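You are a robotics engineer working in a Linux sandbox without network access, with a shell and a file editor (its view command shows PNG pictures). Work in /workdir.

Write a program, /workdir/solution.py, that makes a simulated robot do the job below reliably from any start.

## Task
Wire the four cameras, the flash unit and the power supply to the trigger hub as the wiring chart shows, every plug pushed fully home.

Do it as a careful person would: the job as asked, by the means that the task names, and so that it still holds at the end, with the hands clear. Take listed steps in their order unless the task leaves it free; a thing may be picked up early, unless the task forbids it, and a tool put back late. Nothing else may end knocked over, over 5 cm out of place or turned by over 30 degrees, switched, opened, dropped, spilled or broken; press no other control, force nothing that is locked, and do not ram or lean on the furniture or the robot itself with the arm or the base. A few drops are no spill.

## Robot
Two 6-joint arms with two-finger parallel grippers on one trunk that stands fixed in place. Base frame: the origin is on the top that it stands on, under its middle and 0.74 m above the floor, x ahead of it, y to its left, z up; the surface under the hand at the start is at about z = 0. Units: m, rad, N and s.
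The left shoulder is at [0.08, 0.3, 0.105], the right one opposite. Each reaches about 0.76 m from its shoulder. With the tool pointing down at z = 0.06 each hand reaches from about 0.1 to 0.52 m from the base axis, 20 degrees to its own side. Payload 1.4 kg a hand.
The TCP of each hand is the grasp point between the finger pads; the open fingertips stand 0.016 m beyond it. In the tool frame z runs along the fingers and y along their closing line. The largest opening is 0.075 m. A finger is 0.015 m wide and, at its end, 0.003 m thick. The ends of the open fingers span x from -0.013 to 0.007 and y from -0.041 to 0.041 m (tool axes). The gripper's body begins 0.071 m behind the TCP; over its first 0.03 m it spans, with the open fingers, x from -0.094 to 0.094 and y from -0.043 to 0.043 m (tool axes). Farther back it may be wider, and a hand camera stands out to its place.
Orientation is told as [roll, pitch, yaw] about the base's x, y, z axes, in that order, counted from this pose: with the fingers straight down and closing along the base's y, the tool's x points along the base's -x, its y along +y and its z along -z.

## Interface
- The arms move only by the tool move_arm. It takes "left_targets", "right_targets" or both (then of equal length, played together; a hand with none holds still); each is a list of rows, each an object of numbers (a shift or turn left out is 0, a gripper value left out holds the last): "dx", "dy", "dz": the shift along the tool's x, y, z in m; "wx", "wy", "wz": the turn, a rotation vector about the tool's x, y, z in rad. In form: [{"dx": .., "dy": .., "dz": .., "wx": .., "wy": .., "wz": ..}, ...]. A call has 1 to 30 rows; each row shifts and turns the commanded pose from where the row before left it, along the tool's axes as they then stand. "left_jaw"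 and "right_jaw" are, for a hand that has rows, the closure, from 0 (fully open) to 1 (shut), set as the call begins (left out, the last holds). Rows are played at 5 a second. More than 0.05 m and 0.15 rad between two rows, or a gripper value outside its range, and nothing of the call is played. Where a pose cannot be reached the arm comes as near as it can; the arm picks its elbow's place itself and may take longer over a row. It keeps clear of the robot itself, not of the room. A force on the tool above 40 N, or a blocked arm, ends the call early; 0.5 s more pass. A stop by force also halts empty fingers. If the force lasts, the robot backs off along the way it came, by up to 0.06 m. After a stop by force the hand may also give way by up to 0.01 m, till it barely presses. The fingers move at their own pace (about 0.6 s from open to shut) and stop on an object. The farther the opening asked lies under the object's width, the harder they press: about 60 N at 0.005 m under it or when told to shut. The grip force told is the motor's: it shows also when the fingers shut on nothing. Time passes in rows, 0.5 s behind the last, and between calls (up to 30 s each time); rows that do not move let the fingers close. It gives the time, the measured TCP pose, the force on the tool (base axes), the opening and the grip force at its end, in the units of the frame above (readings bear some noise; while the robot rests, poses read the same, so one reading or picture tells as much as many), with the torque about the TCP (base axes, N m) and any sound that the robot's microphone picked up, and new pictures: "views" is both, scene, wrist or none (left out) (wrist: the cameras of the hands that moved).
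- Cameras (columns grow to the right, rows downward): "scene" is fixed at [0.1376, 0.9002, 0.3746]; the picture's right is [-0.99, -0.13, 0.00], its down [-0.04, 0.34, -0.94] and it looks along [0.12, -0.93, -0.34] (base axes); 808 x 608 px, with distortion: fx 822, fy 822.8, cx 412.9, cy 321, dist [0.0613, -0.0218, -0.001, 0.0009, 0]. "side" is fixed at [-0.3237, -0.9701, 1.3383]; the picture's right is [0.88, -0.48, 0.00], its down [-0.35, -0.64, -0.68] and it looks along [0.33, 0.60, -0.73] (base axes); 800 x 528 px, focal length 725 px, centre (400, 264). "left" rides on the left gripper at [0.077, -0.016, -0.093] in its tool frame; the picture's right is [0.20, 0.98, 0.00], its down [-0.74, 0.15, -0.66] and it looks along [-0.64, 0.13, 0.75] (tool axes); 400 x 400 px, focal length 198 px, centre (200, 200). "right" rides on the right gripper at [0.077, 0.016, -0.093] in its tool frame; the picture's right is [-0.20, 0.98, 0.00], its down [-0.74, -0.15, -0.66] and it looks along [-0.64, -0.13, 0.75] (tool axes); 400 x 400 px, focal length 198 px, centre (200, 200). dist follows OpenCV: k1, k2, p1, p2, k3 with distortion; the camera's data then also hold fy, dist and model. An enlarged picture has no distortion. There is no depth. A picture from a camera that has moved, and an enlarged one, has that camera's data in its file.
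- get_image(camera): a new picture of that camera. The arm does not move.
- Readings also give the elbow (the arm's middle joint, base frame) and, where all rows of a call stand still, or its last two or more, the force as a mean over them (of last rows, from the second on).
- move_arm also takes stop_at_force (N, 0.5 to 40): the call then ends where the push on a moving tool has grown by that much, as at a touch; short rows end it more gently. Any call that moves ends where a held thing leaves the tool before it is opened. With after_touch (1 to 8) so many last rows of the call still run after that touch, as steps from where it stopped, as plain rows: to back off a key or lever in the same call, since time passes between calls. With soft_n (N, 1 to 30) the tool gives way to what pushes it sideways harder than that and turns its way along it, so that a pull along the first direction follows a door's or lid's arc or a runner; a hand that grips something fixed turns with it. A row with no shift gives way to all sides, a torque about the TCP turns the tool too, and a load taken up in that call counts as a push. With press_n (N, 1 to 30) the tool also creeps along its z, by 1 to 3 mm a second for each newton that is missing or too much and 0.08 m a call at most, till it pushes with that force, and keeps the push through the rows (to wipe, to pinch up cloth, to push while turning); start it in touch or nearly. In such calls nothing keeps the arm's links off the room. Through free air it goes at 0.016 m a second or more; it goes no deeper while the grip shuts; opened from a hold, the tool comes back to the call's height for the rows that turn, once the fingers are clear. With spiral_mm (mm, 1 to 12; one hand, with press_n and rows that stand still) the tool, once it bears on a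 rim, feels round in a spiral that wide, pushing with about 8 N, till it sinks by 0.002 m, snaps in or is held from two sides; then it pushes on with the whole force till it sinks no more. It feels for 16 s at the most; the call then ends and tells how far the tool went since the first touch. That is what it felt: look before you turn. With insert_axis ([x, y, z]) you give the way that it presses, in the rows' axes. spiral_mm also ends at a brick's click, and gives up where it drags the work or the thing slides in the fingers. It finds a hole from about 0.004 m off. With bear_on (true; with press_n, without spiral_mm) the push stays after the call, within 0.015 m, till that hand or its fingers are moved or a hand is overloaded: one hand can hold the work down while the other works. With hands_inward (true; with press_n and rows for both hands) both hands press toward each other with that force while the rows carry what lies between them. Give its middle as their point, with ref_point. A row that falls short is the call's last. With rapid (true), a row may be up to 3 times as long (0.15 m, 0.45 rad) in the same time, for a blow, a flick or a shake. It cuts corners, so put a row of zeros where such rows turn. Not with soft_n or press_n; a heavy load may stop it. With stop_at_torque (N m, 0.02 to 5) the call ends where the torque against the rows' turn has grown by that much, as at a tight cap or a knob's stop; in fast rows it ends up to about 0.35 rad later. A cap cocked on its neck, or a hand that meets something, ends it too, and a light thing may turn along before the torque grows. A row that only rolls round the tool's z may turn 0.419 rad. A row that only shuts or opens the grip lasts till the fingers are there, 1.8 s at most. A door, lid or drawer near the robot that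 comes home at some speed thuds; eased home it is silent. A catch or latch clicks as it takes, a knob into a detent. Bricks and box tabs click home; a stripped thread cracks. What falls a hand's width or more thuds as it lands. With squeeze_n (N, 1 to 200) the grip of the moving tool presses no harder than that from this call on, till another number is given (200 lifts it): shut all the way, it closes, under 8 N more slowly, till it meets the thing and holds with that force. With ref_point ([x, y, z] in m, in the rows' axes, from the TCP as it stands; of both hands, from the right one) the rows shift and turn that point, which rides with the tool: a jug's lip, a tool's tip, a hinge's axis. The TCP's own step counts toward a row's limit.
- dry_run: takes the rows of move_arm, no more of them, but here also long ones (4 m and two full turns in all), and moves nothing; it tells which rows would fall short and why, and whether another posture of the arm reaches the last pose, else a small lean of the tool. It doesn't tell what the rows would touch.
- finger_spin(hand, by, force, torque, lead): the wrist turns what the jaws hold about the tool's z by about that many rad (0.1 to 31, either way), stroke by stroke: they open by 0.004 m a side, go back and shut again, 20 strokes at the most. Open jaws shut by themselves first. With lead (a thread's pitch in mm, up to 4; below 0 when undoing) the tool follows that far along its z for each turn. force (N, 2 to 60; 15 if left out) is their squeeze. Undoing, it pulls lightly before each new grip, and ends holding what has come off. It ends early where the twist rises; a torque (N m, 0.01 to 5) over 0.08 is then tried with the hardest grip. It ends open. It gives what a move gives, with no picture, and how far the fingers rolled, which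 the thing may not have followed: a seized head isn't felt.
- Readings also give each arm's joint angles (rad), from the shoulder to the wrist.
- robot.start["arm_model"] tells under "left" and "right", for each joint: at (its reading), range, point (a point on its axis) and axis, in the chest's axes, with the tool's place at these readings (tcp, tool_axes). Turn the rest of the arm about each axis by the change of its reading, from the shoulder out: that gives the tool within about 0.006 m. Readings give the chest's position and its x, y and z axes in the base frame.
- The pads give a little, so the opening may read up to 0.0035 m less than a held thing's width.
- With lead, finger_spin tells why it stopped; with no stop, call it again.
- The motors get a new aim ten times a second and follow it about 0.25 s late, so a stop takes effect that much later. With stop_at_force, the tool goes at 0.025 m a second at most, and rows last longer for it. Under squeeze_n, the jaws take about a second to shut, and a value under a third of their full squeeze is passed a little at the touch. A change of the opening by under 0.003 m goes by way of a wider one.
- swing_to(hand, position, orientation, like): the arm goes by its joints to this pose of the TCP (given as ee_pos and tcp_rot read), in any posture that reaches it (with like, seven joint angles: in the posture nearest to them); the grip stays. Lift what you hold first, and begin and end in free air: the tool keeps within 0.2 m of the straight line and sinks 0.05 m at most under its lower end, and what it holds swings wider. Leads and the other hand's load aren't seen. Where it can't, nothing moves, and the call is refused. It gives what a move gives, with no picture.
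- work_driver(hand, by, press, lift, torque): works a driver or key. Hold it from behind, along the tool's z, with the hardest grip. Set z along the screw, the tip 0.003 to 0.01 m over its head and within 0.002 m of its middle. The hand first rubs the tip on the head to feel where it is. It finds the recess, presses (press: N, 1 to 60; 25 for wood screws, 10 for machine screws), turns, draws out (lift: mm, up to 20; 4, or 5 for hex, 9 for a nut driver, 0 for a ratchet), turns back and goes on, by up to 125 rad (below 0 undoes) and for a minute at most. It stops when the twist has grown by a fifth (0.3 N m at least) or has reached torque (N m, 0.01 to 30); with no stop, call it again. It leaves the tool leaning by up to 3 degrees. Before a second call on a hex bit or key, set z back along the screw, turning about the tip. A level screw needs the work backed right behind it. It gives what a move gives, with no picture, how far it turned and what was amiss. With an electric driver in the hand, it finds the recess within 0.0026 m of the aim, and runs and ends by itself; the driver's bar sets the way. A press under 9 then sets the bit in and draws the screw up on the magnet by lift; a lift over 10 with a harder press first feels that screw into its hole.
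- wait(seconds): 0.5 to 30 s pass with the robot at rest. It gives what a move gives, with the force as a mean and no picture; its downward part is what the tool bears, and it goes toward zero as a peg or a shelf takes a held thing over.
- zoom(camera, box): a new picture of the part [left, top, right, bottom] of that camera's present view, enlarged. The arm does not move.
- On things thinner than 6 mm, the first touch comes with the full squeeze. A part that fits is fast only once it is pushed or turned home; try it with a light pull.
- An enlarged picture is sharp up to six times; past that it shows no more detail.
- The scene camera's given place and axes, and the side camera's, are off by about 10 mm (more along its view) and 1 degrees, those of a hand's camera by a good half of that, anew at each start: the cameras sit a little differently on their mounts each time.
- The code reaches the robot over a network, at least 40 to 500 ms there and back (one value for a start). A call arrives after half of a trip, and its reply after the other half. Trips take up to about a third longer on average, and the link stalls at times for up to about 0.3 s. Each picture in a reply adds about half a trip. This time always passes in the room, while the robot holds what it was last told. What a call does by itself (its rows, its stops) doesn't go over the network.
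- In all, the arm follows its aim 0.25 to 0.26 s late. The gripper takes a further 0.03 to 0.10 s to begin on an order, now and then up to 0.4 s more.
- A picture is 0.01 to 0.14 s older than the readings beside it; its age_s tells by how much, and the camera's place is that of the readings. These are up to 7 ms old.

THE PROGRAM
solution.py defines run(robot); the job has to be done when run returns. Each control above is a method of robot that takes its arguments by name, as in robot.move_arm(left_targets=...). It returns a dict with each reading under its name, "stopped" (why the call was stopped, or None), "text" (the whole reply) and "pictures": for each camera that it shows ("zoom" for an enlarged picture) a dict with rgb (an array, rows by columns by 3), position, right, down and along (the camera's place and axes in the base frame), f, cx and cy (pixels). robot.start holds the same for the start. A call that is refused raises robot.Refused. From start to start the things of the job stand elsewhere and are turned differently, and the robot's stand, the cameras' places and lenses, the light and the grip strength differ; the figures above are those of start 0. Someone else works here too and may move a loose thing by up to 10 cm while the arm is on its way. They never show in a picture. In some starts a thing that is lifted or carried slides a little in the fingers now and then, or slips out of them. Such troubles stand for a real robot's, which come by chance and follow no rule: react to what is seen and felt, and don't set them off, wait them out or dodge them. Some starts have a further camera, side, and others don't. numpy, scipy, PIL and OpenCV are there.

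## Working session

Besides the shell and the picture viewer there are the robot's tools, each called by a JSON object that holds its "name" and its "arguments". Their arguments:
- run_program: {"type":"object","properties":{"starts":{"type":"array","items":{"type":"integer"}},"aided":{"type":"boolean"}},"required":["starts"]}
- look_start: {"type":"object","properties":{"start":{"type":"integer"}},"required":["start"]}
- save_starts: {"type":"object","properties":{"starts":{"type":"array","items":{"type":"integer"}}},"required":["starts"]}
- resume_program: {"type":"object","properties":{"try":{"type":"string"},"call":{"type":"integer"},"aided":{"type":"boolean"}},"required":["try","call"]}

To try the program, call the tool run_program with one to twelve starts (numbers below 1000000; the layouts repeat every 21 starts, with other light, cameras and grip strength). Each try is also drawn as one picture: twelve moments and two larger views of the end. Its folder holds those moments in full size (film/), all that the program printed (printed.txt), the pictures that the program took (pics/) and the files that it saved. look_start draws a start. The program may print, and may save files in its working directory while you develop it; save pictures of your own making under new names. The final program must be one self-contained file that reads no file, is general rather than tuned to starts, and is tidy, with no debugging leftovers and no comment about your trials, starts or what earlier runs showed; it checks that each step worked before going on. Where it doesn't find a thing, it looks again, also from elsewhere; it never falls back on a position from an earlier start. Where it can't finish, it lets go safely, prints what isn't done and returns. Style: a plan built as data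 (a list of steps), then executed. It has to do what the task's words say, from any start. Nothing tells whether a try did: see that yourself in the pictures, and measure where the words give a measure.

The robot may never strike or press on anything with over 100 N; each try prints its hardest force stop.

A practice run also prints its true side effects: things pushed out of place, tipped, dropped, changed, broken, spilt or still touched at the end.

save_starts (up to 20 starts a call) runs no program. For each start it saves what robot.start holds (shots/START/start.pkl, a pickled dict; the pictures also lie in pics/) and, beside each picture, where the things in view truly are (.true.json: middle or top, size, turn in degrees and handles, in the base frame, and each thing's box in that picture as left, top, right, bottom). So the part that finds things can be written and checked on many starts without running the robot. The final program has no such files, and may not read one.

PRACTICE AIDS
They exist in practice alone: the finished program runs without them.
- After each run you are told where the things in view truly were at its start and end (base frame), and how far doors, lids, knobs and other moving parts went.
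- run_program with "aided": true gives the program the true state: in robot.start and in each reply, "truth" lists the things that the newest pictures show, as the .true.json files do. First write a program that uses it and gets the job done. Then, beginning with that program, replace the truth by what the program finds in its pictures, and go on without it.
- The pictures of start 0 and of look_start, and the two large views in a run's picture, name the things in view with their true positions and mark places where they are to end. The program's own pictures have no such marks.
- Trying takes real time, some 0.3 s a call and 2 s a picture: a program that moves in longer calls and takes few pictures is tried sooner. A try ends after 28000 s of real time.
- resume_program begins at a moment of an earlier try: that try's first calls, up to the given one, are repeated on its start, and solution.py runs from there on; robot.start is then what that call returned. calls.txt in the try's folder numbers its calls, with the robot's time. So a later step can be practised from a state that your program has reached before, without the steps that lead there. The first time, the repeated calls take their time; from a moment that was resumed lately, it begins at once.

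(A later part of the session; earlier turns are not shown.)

```bash
cd /workdir && (python -m pyflakes solution.py 2>&1 | head -20); cat src/a_geometry.py src/b_hand.py src/g_work.py
```

```text
python3.13: No module named pyflakes
"""Wire the cameras, the flash unit and the power supply to the trigger hub.

The hands' cameras are first calibrated against what they see. From then on all poses are given
in the row's frame: x into the devices' front faces, y to the left from the hub's middle, z up
from the table.
"""
import contextlib
import itertools
from dataclasses import dataclass

import cv2
import numpy as np
from numpy.lib.stride_tricks import sliding_window_view
from scipy import ndimage
from scipy.optimize import linear_sum_assignment
from scipy.spatial.transform import Rotation

MM = 0.001
AHEAD, LEFT, UP = np.eye(3)
FINGERS_DOWN = np.diag([-1.0, 1.0, -1.0])


class Trouble(Exception):
    """A step did not go as planned."""


# ---------------------------------------------------------------- geometry

def turn(vector):
    return cv2.Rodrigues(np.asarray(vector, float).reshape(3, 1))[0]


def turn_vector(matrix):
    return Rotation.from_matrix(matrix[:3, :3]).as_rotvec()


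def frame(position=(0, 0, 0), rotation=np.eye(3)):
    pose = np.eye(4)
    pose[:3, :3], pose[:3, 3] = rotation, position
    return pose


def nudge(step):
    """The frame of a shift and a rotation vector, given as six numbers."""
    return frame(step[:3], turn(step[3:]))


def inverse(pose):
    return frame(-pose[:3, :3].T @ pose[:3, 3], pose[:3, :3].T)


def apply(pose, points):
    return np.asarray(points) @ pose[:3, :3].T + pose[:3, 3]


def shifted(pose, shift):
    return frame(pose[:3, 3] + shift, pose[:3, :3])


def difference(goal, pose):
    """Shift and rotation vector that take pose to goal."""
    return np.r_[goal[:3, 3] - pose[:3, 3], turn_vector(goal[:3, :3] @ pose[:3, :3].T)]


def tool_pose(position, roll_pitch_yaw):
    return frame(position, Rotation.from_euler("xyz", roll_pitch_yaw).as_matrix() @ FINGERS_DOWN)


def picture_pose(picture):
    axes = np.array([picture["right"], picture["down"], picture["along"]]).T
    return frame(picture["position"], Rotation.from_matrix(axes).as_matrix())


def unit(vectors):
    return vectors / np.maximum(np.linalg.norm(vectors, axis=-1, keepdims=True), 1e-12)


def wrap(angle):
    return (angle + np.pi) % (2 * np.pi) - np.pi


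def heading(pose):
    return np.arctan2(pose[1, 0], pose[0, 0])


def level(pose):
    return frame(pose[:3, 3], turn(heading(pose) * UP))


def grid(origin, down, across):
    """Points origin + d + a, with a row for each d in down and a column for each a in across."""
    return origin + np.asarray(down)[:, None] + np.asarray(across)[None]


def peak(values):
    return np.unravel_index(np.argmax(values), values.shape)


# ---------------------------------------------------------------- an arm's model

SAG = np.array([0.0, 3.3, 0.9, 6.7, 10.9, 7.6]) * 1e-3  # rad a link yields for each N m
HAND_WEIGHT, HAND_CENTRE = 10.0, np.array([0.01, 0.0, -0.12])


class Chain:
    """An arm's joints, and what calibration has found out about them and the hand's camera."""

    def __init__(self, start, name):
        model = start["arm_model"][name]
        chest = frame(start["chest position"], np.array(start["chest axes"]).T)
        self.moving = [i for i, (low, high) in enumerate(model["range"]) if high > low]
        self.home = np.array(model["at"])[self.moving]
        self.limits = np.array(model["range"])[self.moving]
        self.points = apply(chest, np.array(model["point"])[self.moving])
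        self.axes = unit(np.array(model["axis"])[self.moving] @ chest[:3, :3].T)
        self.twists = np.zeros((6, 4, 4))
        self.twists[:, :3, :3] = np.cross(np.eye(3), self.axes[:, None])
        self.twists[:, :3, 3] = np.cross(self.points, self.axes)
        tool_axes = Rotation.from_matrix(np.array(model["tool_axes"]).T).as_matrix()
        self.tool = chest @ frame(model["tcp"], tool_axes)
        self.lens = (inverse(tool_pose(start[name + "_ee_pos"], start[name + "_tcp_rot"]))
                     @ picture_pose(start["pictures"][name]))
        self.world = np.eye(4)
        self.errors = np.zeros(15)  # joint offsets, the camera's shift and turn, the arm's shift

    @property
    def mount(self):
        """The camera's frame in the tool's."""
        return self.lens @ nudge(self.errors[6:12])

    @property
    def base(self):
        return self.world @ frame(self.errors[12:])

    def forward(self, angles):
        """The tool's pose as the robot would read it, and its Jacobian; also for many postures."""
        turned = (angles - self.home)[..., None, None]
        steps = (np.eye(4) + np.sin(turned) * self.twists
                 + (1 - np.cos(turned)) * (self.twists @ self.twists))
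        for joint in range(1, 6):
            steps[..., joint, :, :] = steps[..., joint - 1, :, :] @ steps[..., joint, :, :]
        pose = steps[..., 5, :, :] @ self.tool
        axes = (steps[..., :3, :3] @ self.axes[..., None])[..., 0]
        points = (steps[..., :3, :3] @ self.points[..., None])[..., 0] + steps[..., :3, 3]
        columns = np.concatenate([np.cross(axes, pose[..., None, :3, 3] - points), axes], axis=-1)
        return pose, np.swapaxes(columns, -1, -2)

    def solve(self, goal, angles):
        """Joint angles for a pose as it would be read, starting from the given ones."""
        for _ in range(30):
            pose, jacobian = self.forward(angles)
            error = difference(goal, pose)
            if np.abs(error).max() < 1e-6:
                break
            step = np.linalg.solve(jacobian.T @ jacobian + 1e-6 * np.eye(6), jacobian.T @ error)
            angles = angles + step * min(1.0, 0.3 / np.abs(step).max())
        return angles

    def margin(self, angles):
        """How far the nearest joint is from an end of its range."""
        return min((angles - self.limits[:, 0]).min(), (self.limits[:, 1] - angles).min())

    def torques(self, angles, force, point):
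        """The joint torques of a force that acts at a point of the tool."""
        pose, jacobian = self.forward(angles)
        moment = np.cross(pose[..., :3, :3] @ point, force)
        wrench = np.concatenate(np.broadcast_arrays(force, moment), axis=-1)
        return np.sum(jacobian * wrench[..., None], axis=-2)

    def bend(self, angles):
        """By how much the links stand off the joints' readings."""
        return self.errors[:6] + SAG * self.torques(angles, -HAND_WEIGHT * UP, HAND_CENTRE)

    def true_pose(self, angles):
        return self.base @ self.forward(angles + self.bend(angles))[0]

    def true_angles(self, goal, angles):
        """The joint readings, near the given ones, at which the tool truly stands at goal."""
        links = self.solve(inverse(self.base) @ goal, angles + self.errors[:6])
        return links - self.bend(links - self.bend(links))


class View:
    """A picture of a hand's camera, with the arm's state when it was taken."""

    def __init__(self, picture, chain, angles):
        self.rgb = np.ascontiguousarray(picture["rgb"])
        self.focal = picture["f"]
        self.centre = np.array([picture["cx"], picture["cy"]]) - 0.5
        self.chain, self.angles = chain, angles
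        self.free = np.ones(self.rgb.shape[:2], np.float32)  # 0 where the gripper is in the way
        self.locate()

    def locate(self):
        self.tool = self.chain.true_pose(self.angles)
        self.pose = self.tool @ self.chain.mount
        self.eye = self.pose[:3, 3]

    def pixels(self, local):
        """Where points given in the camera's axes show."""
        return local[..., :2] / np.maximum(local[..., 2:], 1e-3) * self.focal + self.centre

    def project(self, points):
        return self.pixels(apply(inverse(self.pose), points))

    def directions(self, pixels):
        """Unit rays through pixels, in the camera's axes."""
        flat = (np.asarray(pixels, float) - self.centre) / self.focal
        return unit(np.concatenate([flat, np.ones_like(flat[..., :1])], axis=-1))

    def unwarp(self, points):
        """The colours at a grid of points in space, and where they can be seen."""
        pixels = self.project(points).astype(np.float32)
        return (cv2.remap(self.rgb, pixels, None, cv2.INTER_LINEAR).astype(np.float32),
                cv2.remap(self.free, pixels, None, cv2.INTER_LINEAR) > 0.99)


# ---------------------------------------------------------------- moving a hand

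ROW_KEYS = ("dx", "dy", "dz", "wx", "wy", "wz")
FULL_OPENING = 0.075
JOINT_STIFFNESS = np.array([80.0, 80.0, 80.0, 10.0, 10.0, 10.0])  # N m / rad
SHIVERS = np.array(list(itertools.product((1, -1), repeat=6))) * (0.013, 0.027, 0.025, 0.025, 0.023, 0.014)
FADING = np.linspace(1, 0.25, 12)
FOLDED = np.array([0, 0, 0.025, 0, 0, 0])  # brings the hand nearer to its shoulder
SNAG = 6.5 * MM  # more than a free arm misses its aim by


class Hand:
    """One arm, commanded in true poses."""

    def __init__(self, robot, name):
        self.robot, self.name = robot, name
        self.side = 1 if name == "left" else -1
        self.chain = Chain(robot.start, name)
        self.read(robot.start)
        self.aim = self.angles
        self.last_high = self.angles  # the last posture well above the table
        self.snapped = False

    def read(self, reply):
        reading = tool_pose(reply[self.name + "_ee_pos"], reply[self.name + "_tcp_rot"])
        rough = np.array(reply[self.name + "_joint angles"])[self.chain.moving]
        self.angles = self.chain.solve(reading, rough)
        self.force = np.array(reply[self.name + "_wrist_force"])
        self.opening = reply[self.name + "_grip_width"]

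    @property
    def pose(self):
        return self.chain.true_pose(self.angles)

    def angles_at(self, goal):
        return self.chain.true_angles(goal, self.angles)

    def route(self, goals, step=0.035, angles=None):
        """Joint angles along straight lines through the goals, or None if they are out of reach."""
        angles = self.aim if angles is None else angles
        here, way = self.chain.true_pose(angles), []
        least = min(0.03, self.chain.margin(angles) - 0.005)
        for goal in goals:
            change = difference(goal, here)
            count = int(max(np.linalg.norm(change[:3]) / step, np.linalg.norm(change[3:]) / 0.12)) + 1
            for part in np.arange(1, count + 1) / count:
                pose = frame(here[:3, 3] + part * change[:3], turn(part * change[3:]) @ here[:3, :3])
                angles = self.chain.true_angles(pose, angles)
                missed = np.abs(difference(pose, self.chain.true_pose(angles))).max() > 3e-4
                if missed or self.chain.margin(angles) < least:
                    return None
                way.append(angles)
            here = goal
        return way

    def rows(self, way):
        poses = self.chain.forward(np.array([self.aim, *way]))[0]
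        steps = [inverse(a) @ b for a, b in zip(poses, poses[1:])]
        return [dict(zip(ROW_KEYS, map(float, [*step[:3, 3], *turn_vector(step)]))) for step in steps]

    def can_reach(self, goals):
        """Whether the hand can go through the goals with a little room left to the robot's body."""
        way = self.route(goals, step=0.06)
        if way is None:
            return False
        way = np.array(way[::-(len(way) // 30 + 1)][::-1]) + FOLDED
        reply = self.robot.dry_run(**{self.name + "_targets": self.rows(way)})
        return "fall short" not in reply["text"]

    def play(self, way, opening=None):
        """Send joint angles as rows."""
        options = {} if opening is None else {self.name + "_jaw": 1 - opening / FULL_OPENING}
        for first in range(0, len(way), 30):
            part = way[first:first + 30]
            try:
                reply = self.robot.move_arm(**{self.name + "_targets": self.rows(part)}, **options)
            except self.robot.Refused as refusal:
                raise Trouble(f"the {self.name} arm refused a move: {refusal}") from refusal
            self.read(reply)
            self.snapped |= "snap" in reply["text"]
            self.aim = part[-1]
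            if reply["stopped"] or "out of reach" in reply["text"]:
                self.aim = self.angles
                raise Trouble(f"the {self.name} arm stopped: {reply['stopped'] or 'out of reach'}")
            high = np.array(part)[self.chain.forward(np.array(part))[0][:, 2, 3] > 0.095]
            self.last_high = high[-1] if len(high) else self.last_high

    def plan(self, goals, step=0.035):
        way = self.route(goals, step)
        if way is None:
            raise Trouble(f"a pose is out of the {self.name} arm's reach")
        return way

    def move(self, *goals, step=0.035, opening=None):
        self.play(self.plan(goals, step), opening)

    def shiver(self, way, point=np.zeros(3), fading=FADING):
        """The way with a shiver of the joints, which frees them from friction and fades at its end.

        The joints swing so that a given point of the tool stays nearly still.
        """
        moves = SHIVERS @ self.chain.torques(way[-1], np.eye(3), point).T
        swing = SHIVERS[np.linalg.norm(moves, axis=1).argmin()]
        centres = list(way[:-1]) + [way[-1]] * len(fading)
        sizes = np.r_[np.full(len(way) - 1, fading[0]), fading]
        return [centre + swing * size * (-1) ** i for i, (centre, size) in enumerate(zip(centres, sizes))] + way[-1:]

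    def glide(self, *goals, step=0.035, opening=None):
        """Move through the goals, and end at the last one without friction holding the arm back."""
        way = self.plan(goals, step)
        self.play(way + self.shiver(way[-1:]), opening)

    def settle(self, *goals, step=0.035, opening=None, laden=False):
        """Glide through free air, and make up in later moves for what the arm misses its aim by.

        A laden arm that misses it by much is held back by the lead.
        """
        for _ in range(3):
            self.glide(*goals, step=step, opening=opening)
            off = np.linalg.norm(self.chain.true_pose(self.aim)[:3, 3] - self.pose[:3, 3])
            if off > 0.003: say('      lag', round(off * 1000, 1), laden, self.force)  #DBG
            if laden and off > SNAG:
                raise Trouble("the lead is caught")
            self.aim = self.aim + np.clip(off / 0.003, 0.35, 0.9) * (self.angles - self.aim)
            if off < SNAG:
                break
            goals = goals[-1:]

    def ramp(self, aim, hold=2):
        count = int(np.abs(aim - self.aim).max() / 0.05) + 1
        self.play(list(np.linspace(self.aim, aim, count + 1)[1:]) + [aim] * hold)

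    def grip(self, opening):
        self.play([self.aim] * 7, opening)

    def lean(self, force, point):
        """The change of aim with which the soft joints put a force on a point of the tool."""
        force = self.chain.base[:3, :3].T @ force
        return self.chain.torques(self.angles + self.chain.errors[:6], force, point) / JOINT_STIFFNESS

    def view(self, box=None):
        """A picture of the hand's camera, or an enlarged part of it."""
< truncated lines 361-437 >
...e plug stands out ahead of the fingers. There are none if no cable is near.
    """
    ahead, corner = np.cross(tool[:3, 1], UP), apply(tool, FINGERTIP)
    spine = corner + np.outer(np.linspace(0, reach, 12), ahead)
    if gap(spine, cables) > margin + 0.012:
        return []
    # Fingers that slide in from behind would shove a cable that crosses there against the plug.
    crossed_behind = gap(corner - np.outer(np.linspace(0.008, 0.035, 10), ahead), cables) < 0.004
    onward = unit(goal[:3, 3] - tool[:3, 3])

    def cost(step):
        back, across = step
        return (0.1 * np.linalg.norm(back) + 0.2 * np.linalg.norm(across) - 0.1 * across @ onward
                - min(gap(spine + back + across, cables), margin))

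    return sorted(itertools.product(np.outer([0] if crossed_behind else np.arange(0, 0.065, 0.005), -ahead),
                                    np.outer(np.linspace(-0.021, 0.021, 15), tool[:3, 1])), key=cost)


def above(pose, height):
    return shifted(pose, max(height - pose[2, 3], 0) * UP)


def path(start, goal, height):
    """Poses that lead up, along in front of the devices, and down to the goal."""
    ends = above(start, height), above(goal, height)
    aisle = [shifted(end, min(AISLE - end[0, 3], 0) * AHEAD) for end in ends]
    return [ends[0], *aisle, ends[1], goal]


@dataclass
class Seat:
    """How a plug and the hand stood when the plug had been pushed home."""
    worker: object
    tool: np.ndarray
    plug: np.ndarray
    fit: float = 0.0

    def matches(self, pose, fit):
        """Whether a plug that is seen at this pose is still home."""
        tilt = turn_vector(inverse(self.plug) @ pose)[1]
        return (pose[0, 3] > max(self.plug[0, 3] - 1.1 * MM, -1.3 * MM)
                and max(abs(heading(pose)), abs(tilt)) < 0.044 and fit > max(0.7 * self.fit, 0.45))


class Worker:
    """A hand that takes plugs from the table and pushes them home."""

    def __init__(self, hand):
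        self.hand = hand
        self.kind = None
        self.held = None  # the held plug's frame in the tool's
        self.depth = 0.0  # the x at which this hand has felt the devices' faces

    def look(self, pose, half=42):
        """An enlarged picture of a plug's surroundings."""
        return mask_fingers(self.hand.close_up(apply(pose, -BODY / 2 * AHEAD), half), self.hand.opening)

    def hover(self, kind, tool):
        """Go, ready to close on a plug, to above this pose."""
        self.kind = kind
        self.hand.settle(*path(self.hand.pose, shifted(tool, HOVER), TRAVEL_HEIGHT), opening=kind.width + FINGER_ROOM)

    # ------------------------------------------------------------ taking

    def find(self, plug, grasp):
        """Look from close above for a loose plug. Gives its pose, or None, and the view."""
        self.hover(plug.kind, level(plug.pose) @ grasp.tool(plug.kind))
        view = self.look(plug.pose, 45)
        return find_plug(view, plug), view

    def part_cables(self, pose, tool, back, across):
        """Come down clear of the hanging cables and push them off the plug, first sideways and then ahead."""
        hand, width = self.hand, self.kind.width + FINGER_ROOM
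        top = apply(pose, plug_parts(self.kind)[0])[:, 2].max()
        back = unit(back) * max(np.linalg.norm(back) - 0.02, 0)  # the fingers are shorter than a plug
        over = shifted(tool, back + (top + 0.003 - apply(tool, FINGERTIP)[2]) * UP)
        hand.grip(0)
        hand.glide(shifted(tool, HOVER + back + across), shifted(over, across), over, step=0.01)
        say('   parted', np.linalg.norm(back) * 1000, across * 1000, (hand.pose[:3, 3] - over[:3, 3]) * 1000, hand.force)  #DBG
        if back.any():
            hand.grip(width + 0.006)
            hand.move(shifted(tool, back + 0.005 * UP), shifted(tool, 0.005 * UP), step=0.008)
        hand.grip(width)

    def take(self, pose, grasp, side_step):
        """Close the fingers on the plug below the hand and lift it, by way of a side step if there is one."""
        hand, tool = self.hand, grasp.tool(self.kind)

        def resting(pose):
            """The level pose that is as high as the plug where the fingers hold it."""
            rise = np.clip(-0.02 * pose[2, 0], self.kind.height / 2 - 0.0015 - pose[2, 3], 0.005)
            return shifted(level(pose), rise * UP)

        if side_step:
            self.part_cables(pose, resting(pose) @ tool, *side_step)
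        beyond = np.zeros(3)
        for _ in range(3):
            goal = resting(pose) @ tool
            hand.glide(shifted(goal, beyond), step=0.02)
            beyond = np.clip(beyond + 0.8 * (goal - hand.pose)[:3, 3], -0.005, 0.005)
            view = self.look(pose)
            seen, fit = fit_plug([view], self.kind, pose, (0.002, 0.002, 0.0015, 0.1, 0.04, 0.06))
            pose = seen if fit > 0.3 else pose
            off = (inverse(resting(pose)) @ hand.pose @ inverse(tool))[:3, 3]
            say('   down', off * 1000, 'z', round(pose[2, 3] * 1000, 1), round(fit, 2), hand.force, beyond * 1000); keep('down', view, self.kind, seen)  #DBG
            if np.linalg.norm(off * (1, 0.6, 1)) < 0.0025:
                break
        if np.any(np.abs(off) > (0.008, 0.008, 0.0055)):
            raise Trouble("something is in the fingers' way")
        self.held = inverse(tool) @ frame(-off * (1, 0, 1))
        hand.grip(0)
        say('   closed', round(hand.opening * 1000, 1), hand.force)  #DBG
        if hand.opening > self.kind.width + 0.5 * MM:
            self.take_higher()
        if not EMPTY < hand.opening < self.kind.width + 0.5 * MM:
            raise Trouble("the fingers did not get hold of the plug alone")
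        way_out = [shifted(resting(pose) @ inverse(self.held), LIFT)]
        if side_step:
            back, across = side_step
            to_aisle = min(AISLE - self.tip[0] - back[0], 0) * AHEAD
            way_out += [shifted(way_out[0], back), shifted(way_out[0], back + across + to_aisle)]
        hand.move(*way_out, step=0.01)

    def take_higher(self):
        """Close the fingers again, over a cable that lies beside the plug."""
        hand = self.hand
        plug = hand.pose @ self.held
        hand.grip(hand.opening + 0.006)
        hand.glide(shifted(hand.pose, 0.005 * UP))
        self.held = inverse(hand.pose) @ plug
        hand.grip(0)
        say('   closed higher', round(hand.opening * 1000, 1), hand.force)  #DBG

    def holds(self, width):
        return abs(self.hand.opening - width + 1.2 * MM) < 1.3 * MM

    def measure_held(self, view=None):
        """Find out how the plug sits in the fingers."""
        if not self.holds(self.kind.width):
            raise Trouble("the fingers do not hold the plug by its sides")
        view = view or self.look(self.hand.pose @ self.held)
        slides = [(0, 0, 0), (0.005, 0, 0), (-0.005, 0, 0), (0, 0.004, -0.2), (0, -0.004, 0.2)]
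        fits = [fit_plug([view], self.kind, view.tool @ self.held @ nudge([x, 0, z, 0, tilt, 0]),
                         (0.002, 0.0004, 0.002, 0.015, 0.05, 0.01)) for x, z, tilt in slides]
        pose, fit = max(fits, key=lambda option: option[1] + 0.1 * (option is fits[0]))
        say('   held', show(inverse(view.tool @ self.held) @ pose), [round(f[1], 2) for f in fits]); keep('held', view, self.kind, pose)  #DBG
        self.held = inverse(view.tool) @ pose

    def carry(self, pose):
        """Bring the held plug to a pose."""
        self.hand.move(*path(self.hand.pose, pose @ inverse(self.held), CARRY_HEIGHT), step=0.025)

    def lay_down(self, pose):
        """Bring the lifted plug to a pose on the table near by."""
        goal = shifted(pose, 0.002 * UP) @ inverse(self.held)
        self.hand.move(shifted(goal, LIFT), goal, step=0.012)

    def put_back(self, lifted):
        """Take the plug, if it is still held, back down to where the hand had just lifted it."""
        if self.hand.opening > EMPTY:
            way = path(self.hand.pose, lifted, CARRY_HEIGHT) if self.hand.pose[2, 3] > 0.035 else []
            self.hand.move(*way, shifted(lifted, -0.8 * LIFT), step=0.025)

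    def lay_flat(self, first_side, filled):
        """Tip a lifted plug that stood on its narrow side so far that it falls flat when it is let go."""
        plug = self.hand.pose @ self.held
        for side in (first_side, -first_side):
            goals = [shifted(plug, height * UP) @ frame(rotation=turn(roll * side * AHEAD)) @ inverse(self.held)
                     for height, roll in ((0.013, 0), (0.013, 0.8), (0, 0.8))]
            if clearance(goals[-1], 0.03, filled) > 0.002 and self.hand.can_reach(goals):
                self.hand.move(*goals, step=0.012)
                return True
        return False

    def let_go(self):
        """Open the fingers a little and draw them back."""
        hand, self.held = self.hand, None
        hand.grip(min(hand.opening + FINGER_ROOM, 0.035))
        hand.move(shifted(hand.pose, -0.03 * hand.pose[:3, 2]), step=0.02)

    # ------------------------------------------------------------ plugging in

    def tool_at(self, tip):
        """The tool's pose at which the held plug points straight at the row with its tip there."""
        return frame(tip - self.kind.tip * AHEAD) @ inverse(self.held)

    @property
    def tip(self):
        return apply(self.hand.pose @ self.held, self.kind.tip * AHEAD)

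    def check_hold(self, socket, view=None):
        self.measure_held(view)
        if clearance(frame(socket.place) @ inverse(self.held), self.hand.opening, ()) < 0.0005:
            raise Trouble("the plug sits too deep in the fingers")

    def sight(self, socket):
        """Look at a socket over the held plug. Gives the eye's place and the ray, 1 long in x."""
        hand, place = self.hand, socket.place + self.depth * AHEAD
        eye = (inverse(self.held) @ hand.chain.mount)[:3, 3] - self.kind.tip * AHEAD
        over = np.array([-0.010 - self.kind.tip, 0, 0.015]) - eye
        hand.settle(self.tool_at(place - eye - over * (0.012 - eye[0]) / over[0]), step=0.02, laden=True)
        view = self.look(hand.pose @ self.held @ frame(0.01 * AHEAD), 36)
        self.check_hold(socket, view)
        pitch = 0.1 * MM
        steps = np.arange(-140, 141) * pitch
        points = grid(socket.place, np.outer(steps, UP), np.outer(steps, LEFT))
        likeness, shown = socket_likeness(view, points, socket.kind, pitch)
        best = peak(likeness * np.exp(-np.sum((points - socket.place) ** 2, axis=2) / 0.009 ** 2))
        say('   socket', (points[best] - socket.place) * 1000, round(float(likeness[best]), 2), round(float(shown[best]), 2)); keep('socket', view, socket, points[best])  #DBG
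        ray = (points[best] if likeness[best] > 0.3 else socket.place) - view.eye
        return view.eye, ray / ray[0]

    def line_up(self, tip):
        for _ in range(3):
            self.hand.settle(self.tool_at(tip), step=0.005, laden=True)
            say('   line up', (self.tip - tip) * 1000)  #DBG
            if np.linalg.norm((self.tip - tip)[1:]) < 1.0 * MM:
                break

    def press(self, aim, force):
        """Give the plug a short push, from an aim at which it just touches. Tells how deep its tip then is."""
        newton = self.hand.lean(AHEAD, apply(self.held, self.kind.tip * AHEAD))
        rise = np.linspace(LIGHT_PUSH, force, int((force - LIGHT_PUSH) / 3) + 2)
        self.hand.play([aim + push * newton for push in (*rise, *rise[::-1])])
        say('     F', force, self.tip * 1000, self.hand.force, self.hand.snapped)  #DBG
        return self.tip[0] - LIGHT_PUSH * FLEX

    def push(self, place):
        """Push the plug at this place of the face. Tells whether it snapped home."""
        hand, point = self.hand, apply(self.held, self.kind.tip * AHEAD)
        self.line_up(place - 0.005 * AHEAD)
        newton = hand.lean(AHEAD, point)
        way = hand.plan([self.tool_at(place + 0.0015 * AHEAD)], step=0.0013)
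        hand.snapped = False
        hand.play(hand.shiver(way + [way[-1] + push * newton for push in np.linspace(0.5, 2.5, 5)], point))
        say('   touch', (self.tip - place) * 1000, hand.force, hand.snapped)  #DBG
        touched = self.press(way[-1], LIGHT_PUSH + 1)
        if self.press(way[-1], 13) < touched + 1.2 * MM and not hand.snapped:
            self.depth = touched
        else:
            with contextlib.suppress(Trouble):  # a hard push may be ended as a blocked arm
                for force in (18, 22, 26, 28, 30):
                    if not hand.snapped:
                        self.press(way[-1], force)
        if hand.snapped:
            return True
        for pull in (0, 4, 8, 14, 20):
            hand.ramp(way[0] - pull * newton)
            if self.tip[0] < self.depth - 0.001:
                break
        return False

    def plug_in(self, socket):
        """Carry the held plug to its socket and push it home."""
        self.check_hold(socket)
        self.carry(frame(socket.place - (self.kind.tip + 0.03) * AHEAD))
        self.check_hold(socket)
        for number, (left, up) in enumerate(SEARCH):
            if number % 3 == 0:
                eye, ray = self.sight(socket)
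            say('  try', number, left, up, 'depth', round(self.depth * 1000, 1))  #DBG
            if self.push(eye + ray * (self.depth - eye[0]) + (0, left * MM, up * MM)):
                self.hand.ramp(self.hand.angles)
                say('  HOME', socket.name, 'after', number + 1)  #DBG
                return Seat(self, self.hand.pose, self.hand.pose @ self.held)
        raise Trouble(f"the plug did not go into {socket.name}")

    # ------------------------------------------------------------ checking

    def see_seat(self, kind, seat):
        """The pose of a plug in its socket, and how well that fits."""
        self.hover(kind, seat.tool)
        view, loose = self.look(seat.plug, 30), 0.0003 if seat.fit else 0.002
        pose, fit = fit_plug([view], kind, seat.plug, (0.002, 0.002, loose, 0.03, 0.05, 0.06))
        say('   seat', seat.plug[:3, 3] * 1000, show(inverse(seat.plug) @ pose), round(seat.fit, 2), round(fit, 2)); keep('seat', view, kind, pose)  #DBG
        return pose, fit

    def press_again(self, seat, out):
        """Push home a plug below the hand that has come out by so much. Tells whether it was still there."""
        hand = self.hand
        hand.settle(shifted(seat.tool, -out * AHEAD), step=0.02)
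        self.held, hand.snapped = inverse(seat.tool) @ seat.plug, False
        hand.grip(0)
        if not self.holds(self.kind.width):
            return False
        aim = hand.angles_at(seat.tool)
        for force in (12, 19):
            self.press(aim, force)
        hand.ramp(hand.angles)
        say('   PRESSED again', (hand.pose[:3, 3] - seat.tool[:3, 3]) * 1000, hand.snapped)  #DBG
        if hand.pose[0, 3] < seat.tool[0, 3] - 0.002:
            raise Trouble("the plug did not go home again")
        return True
```

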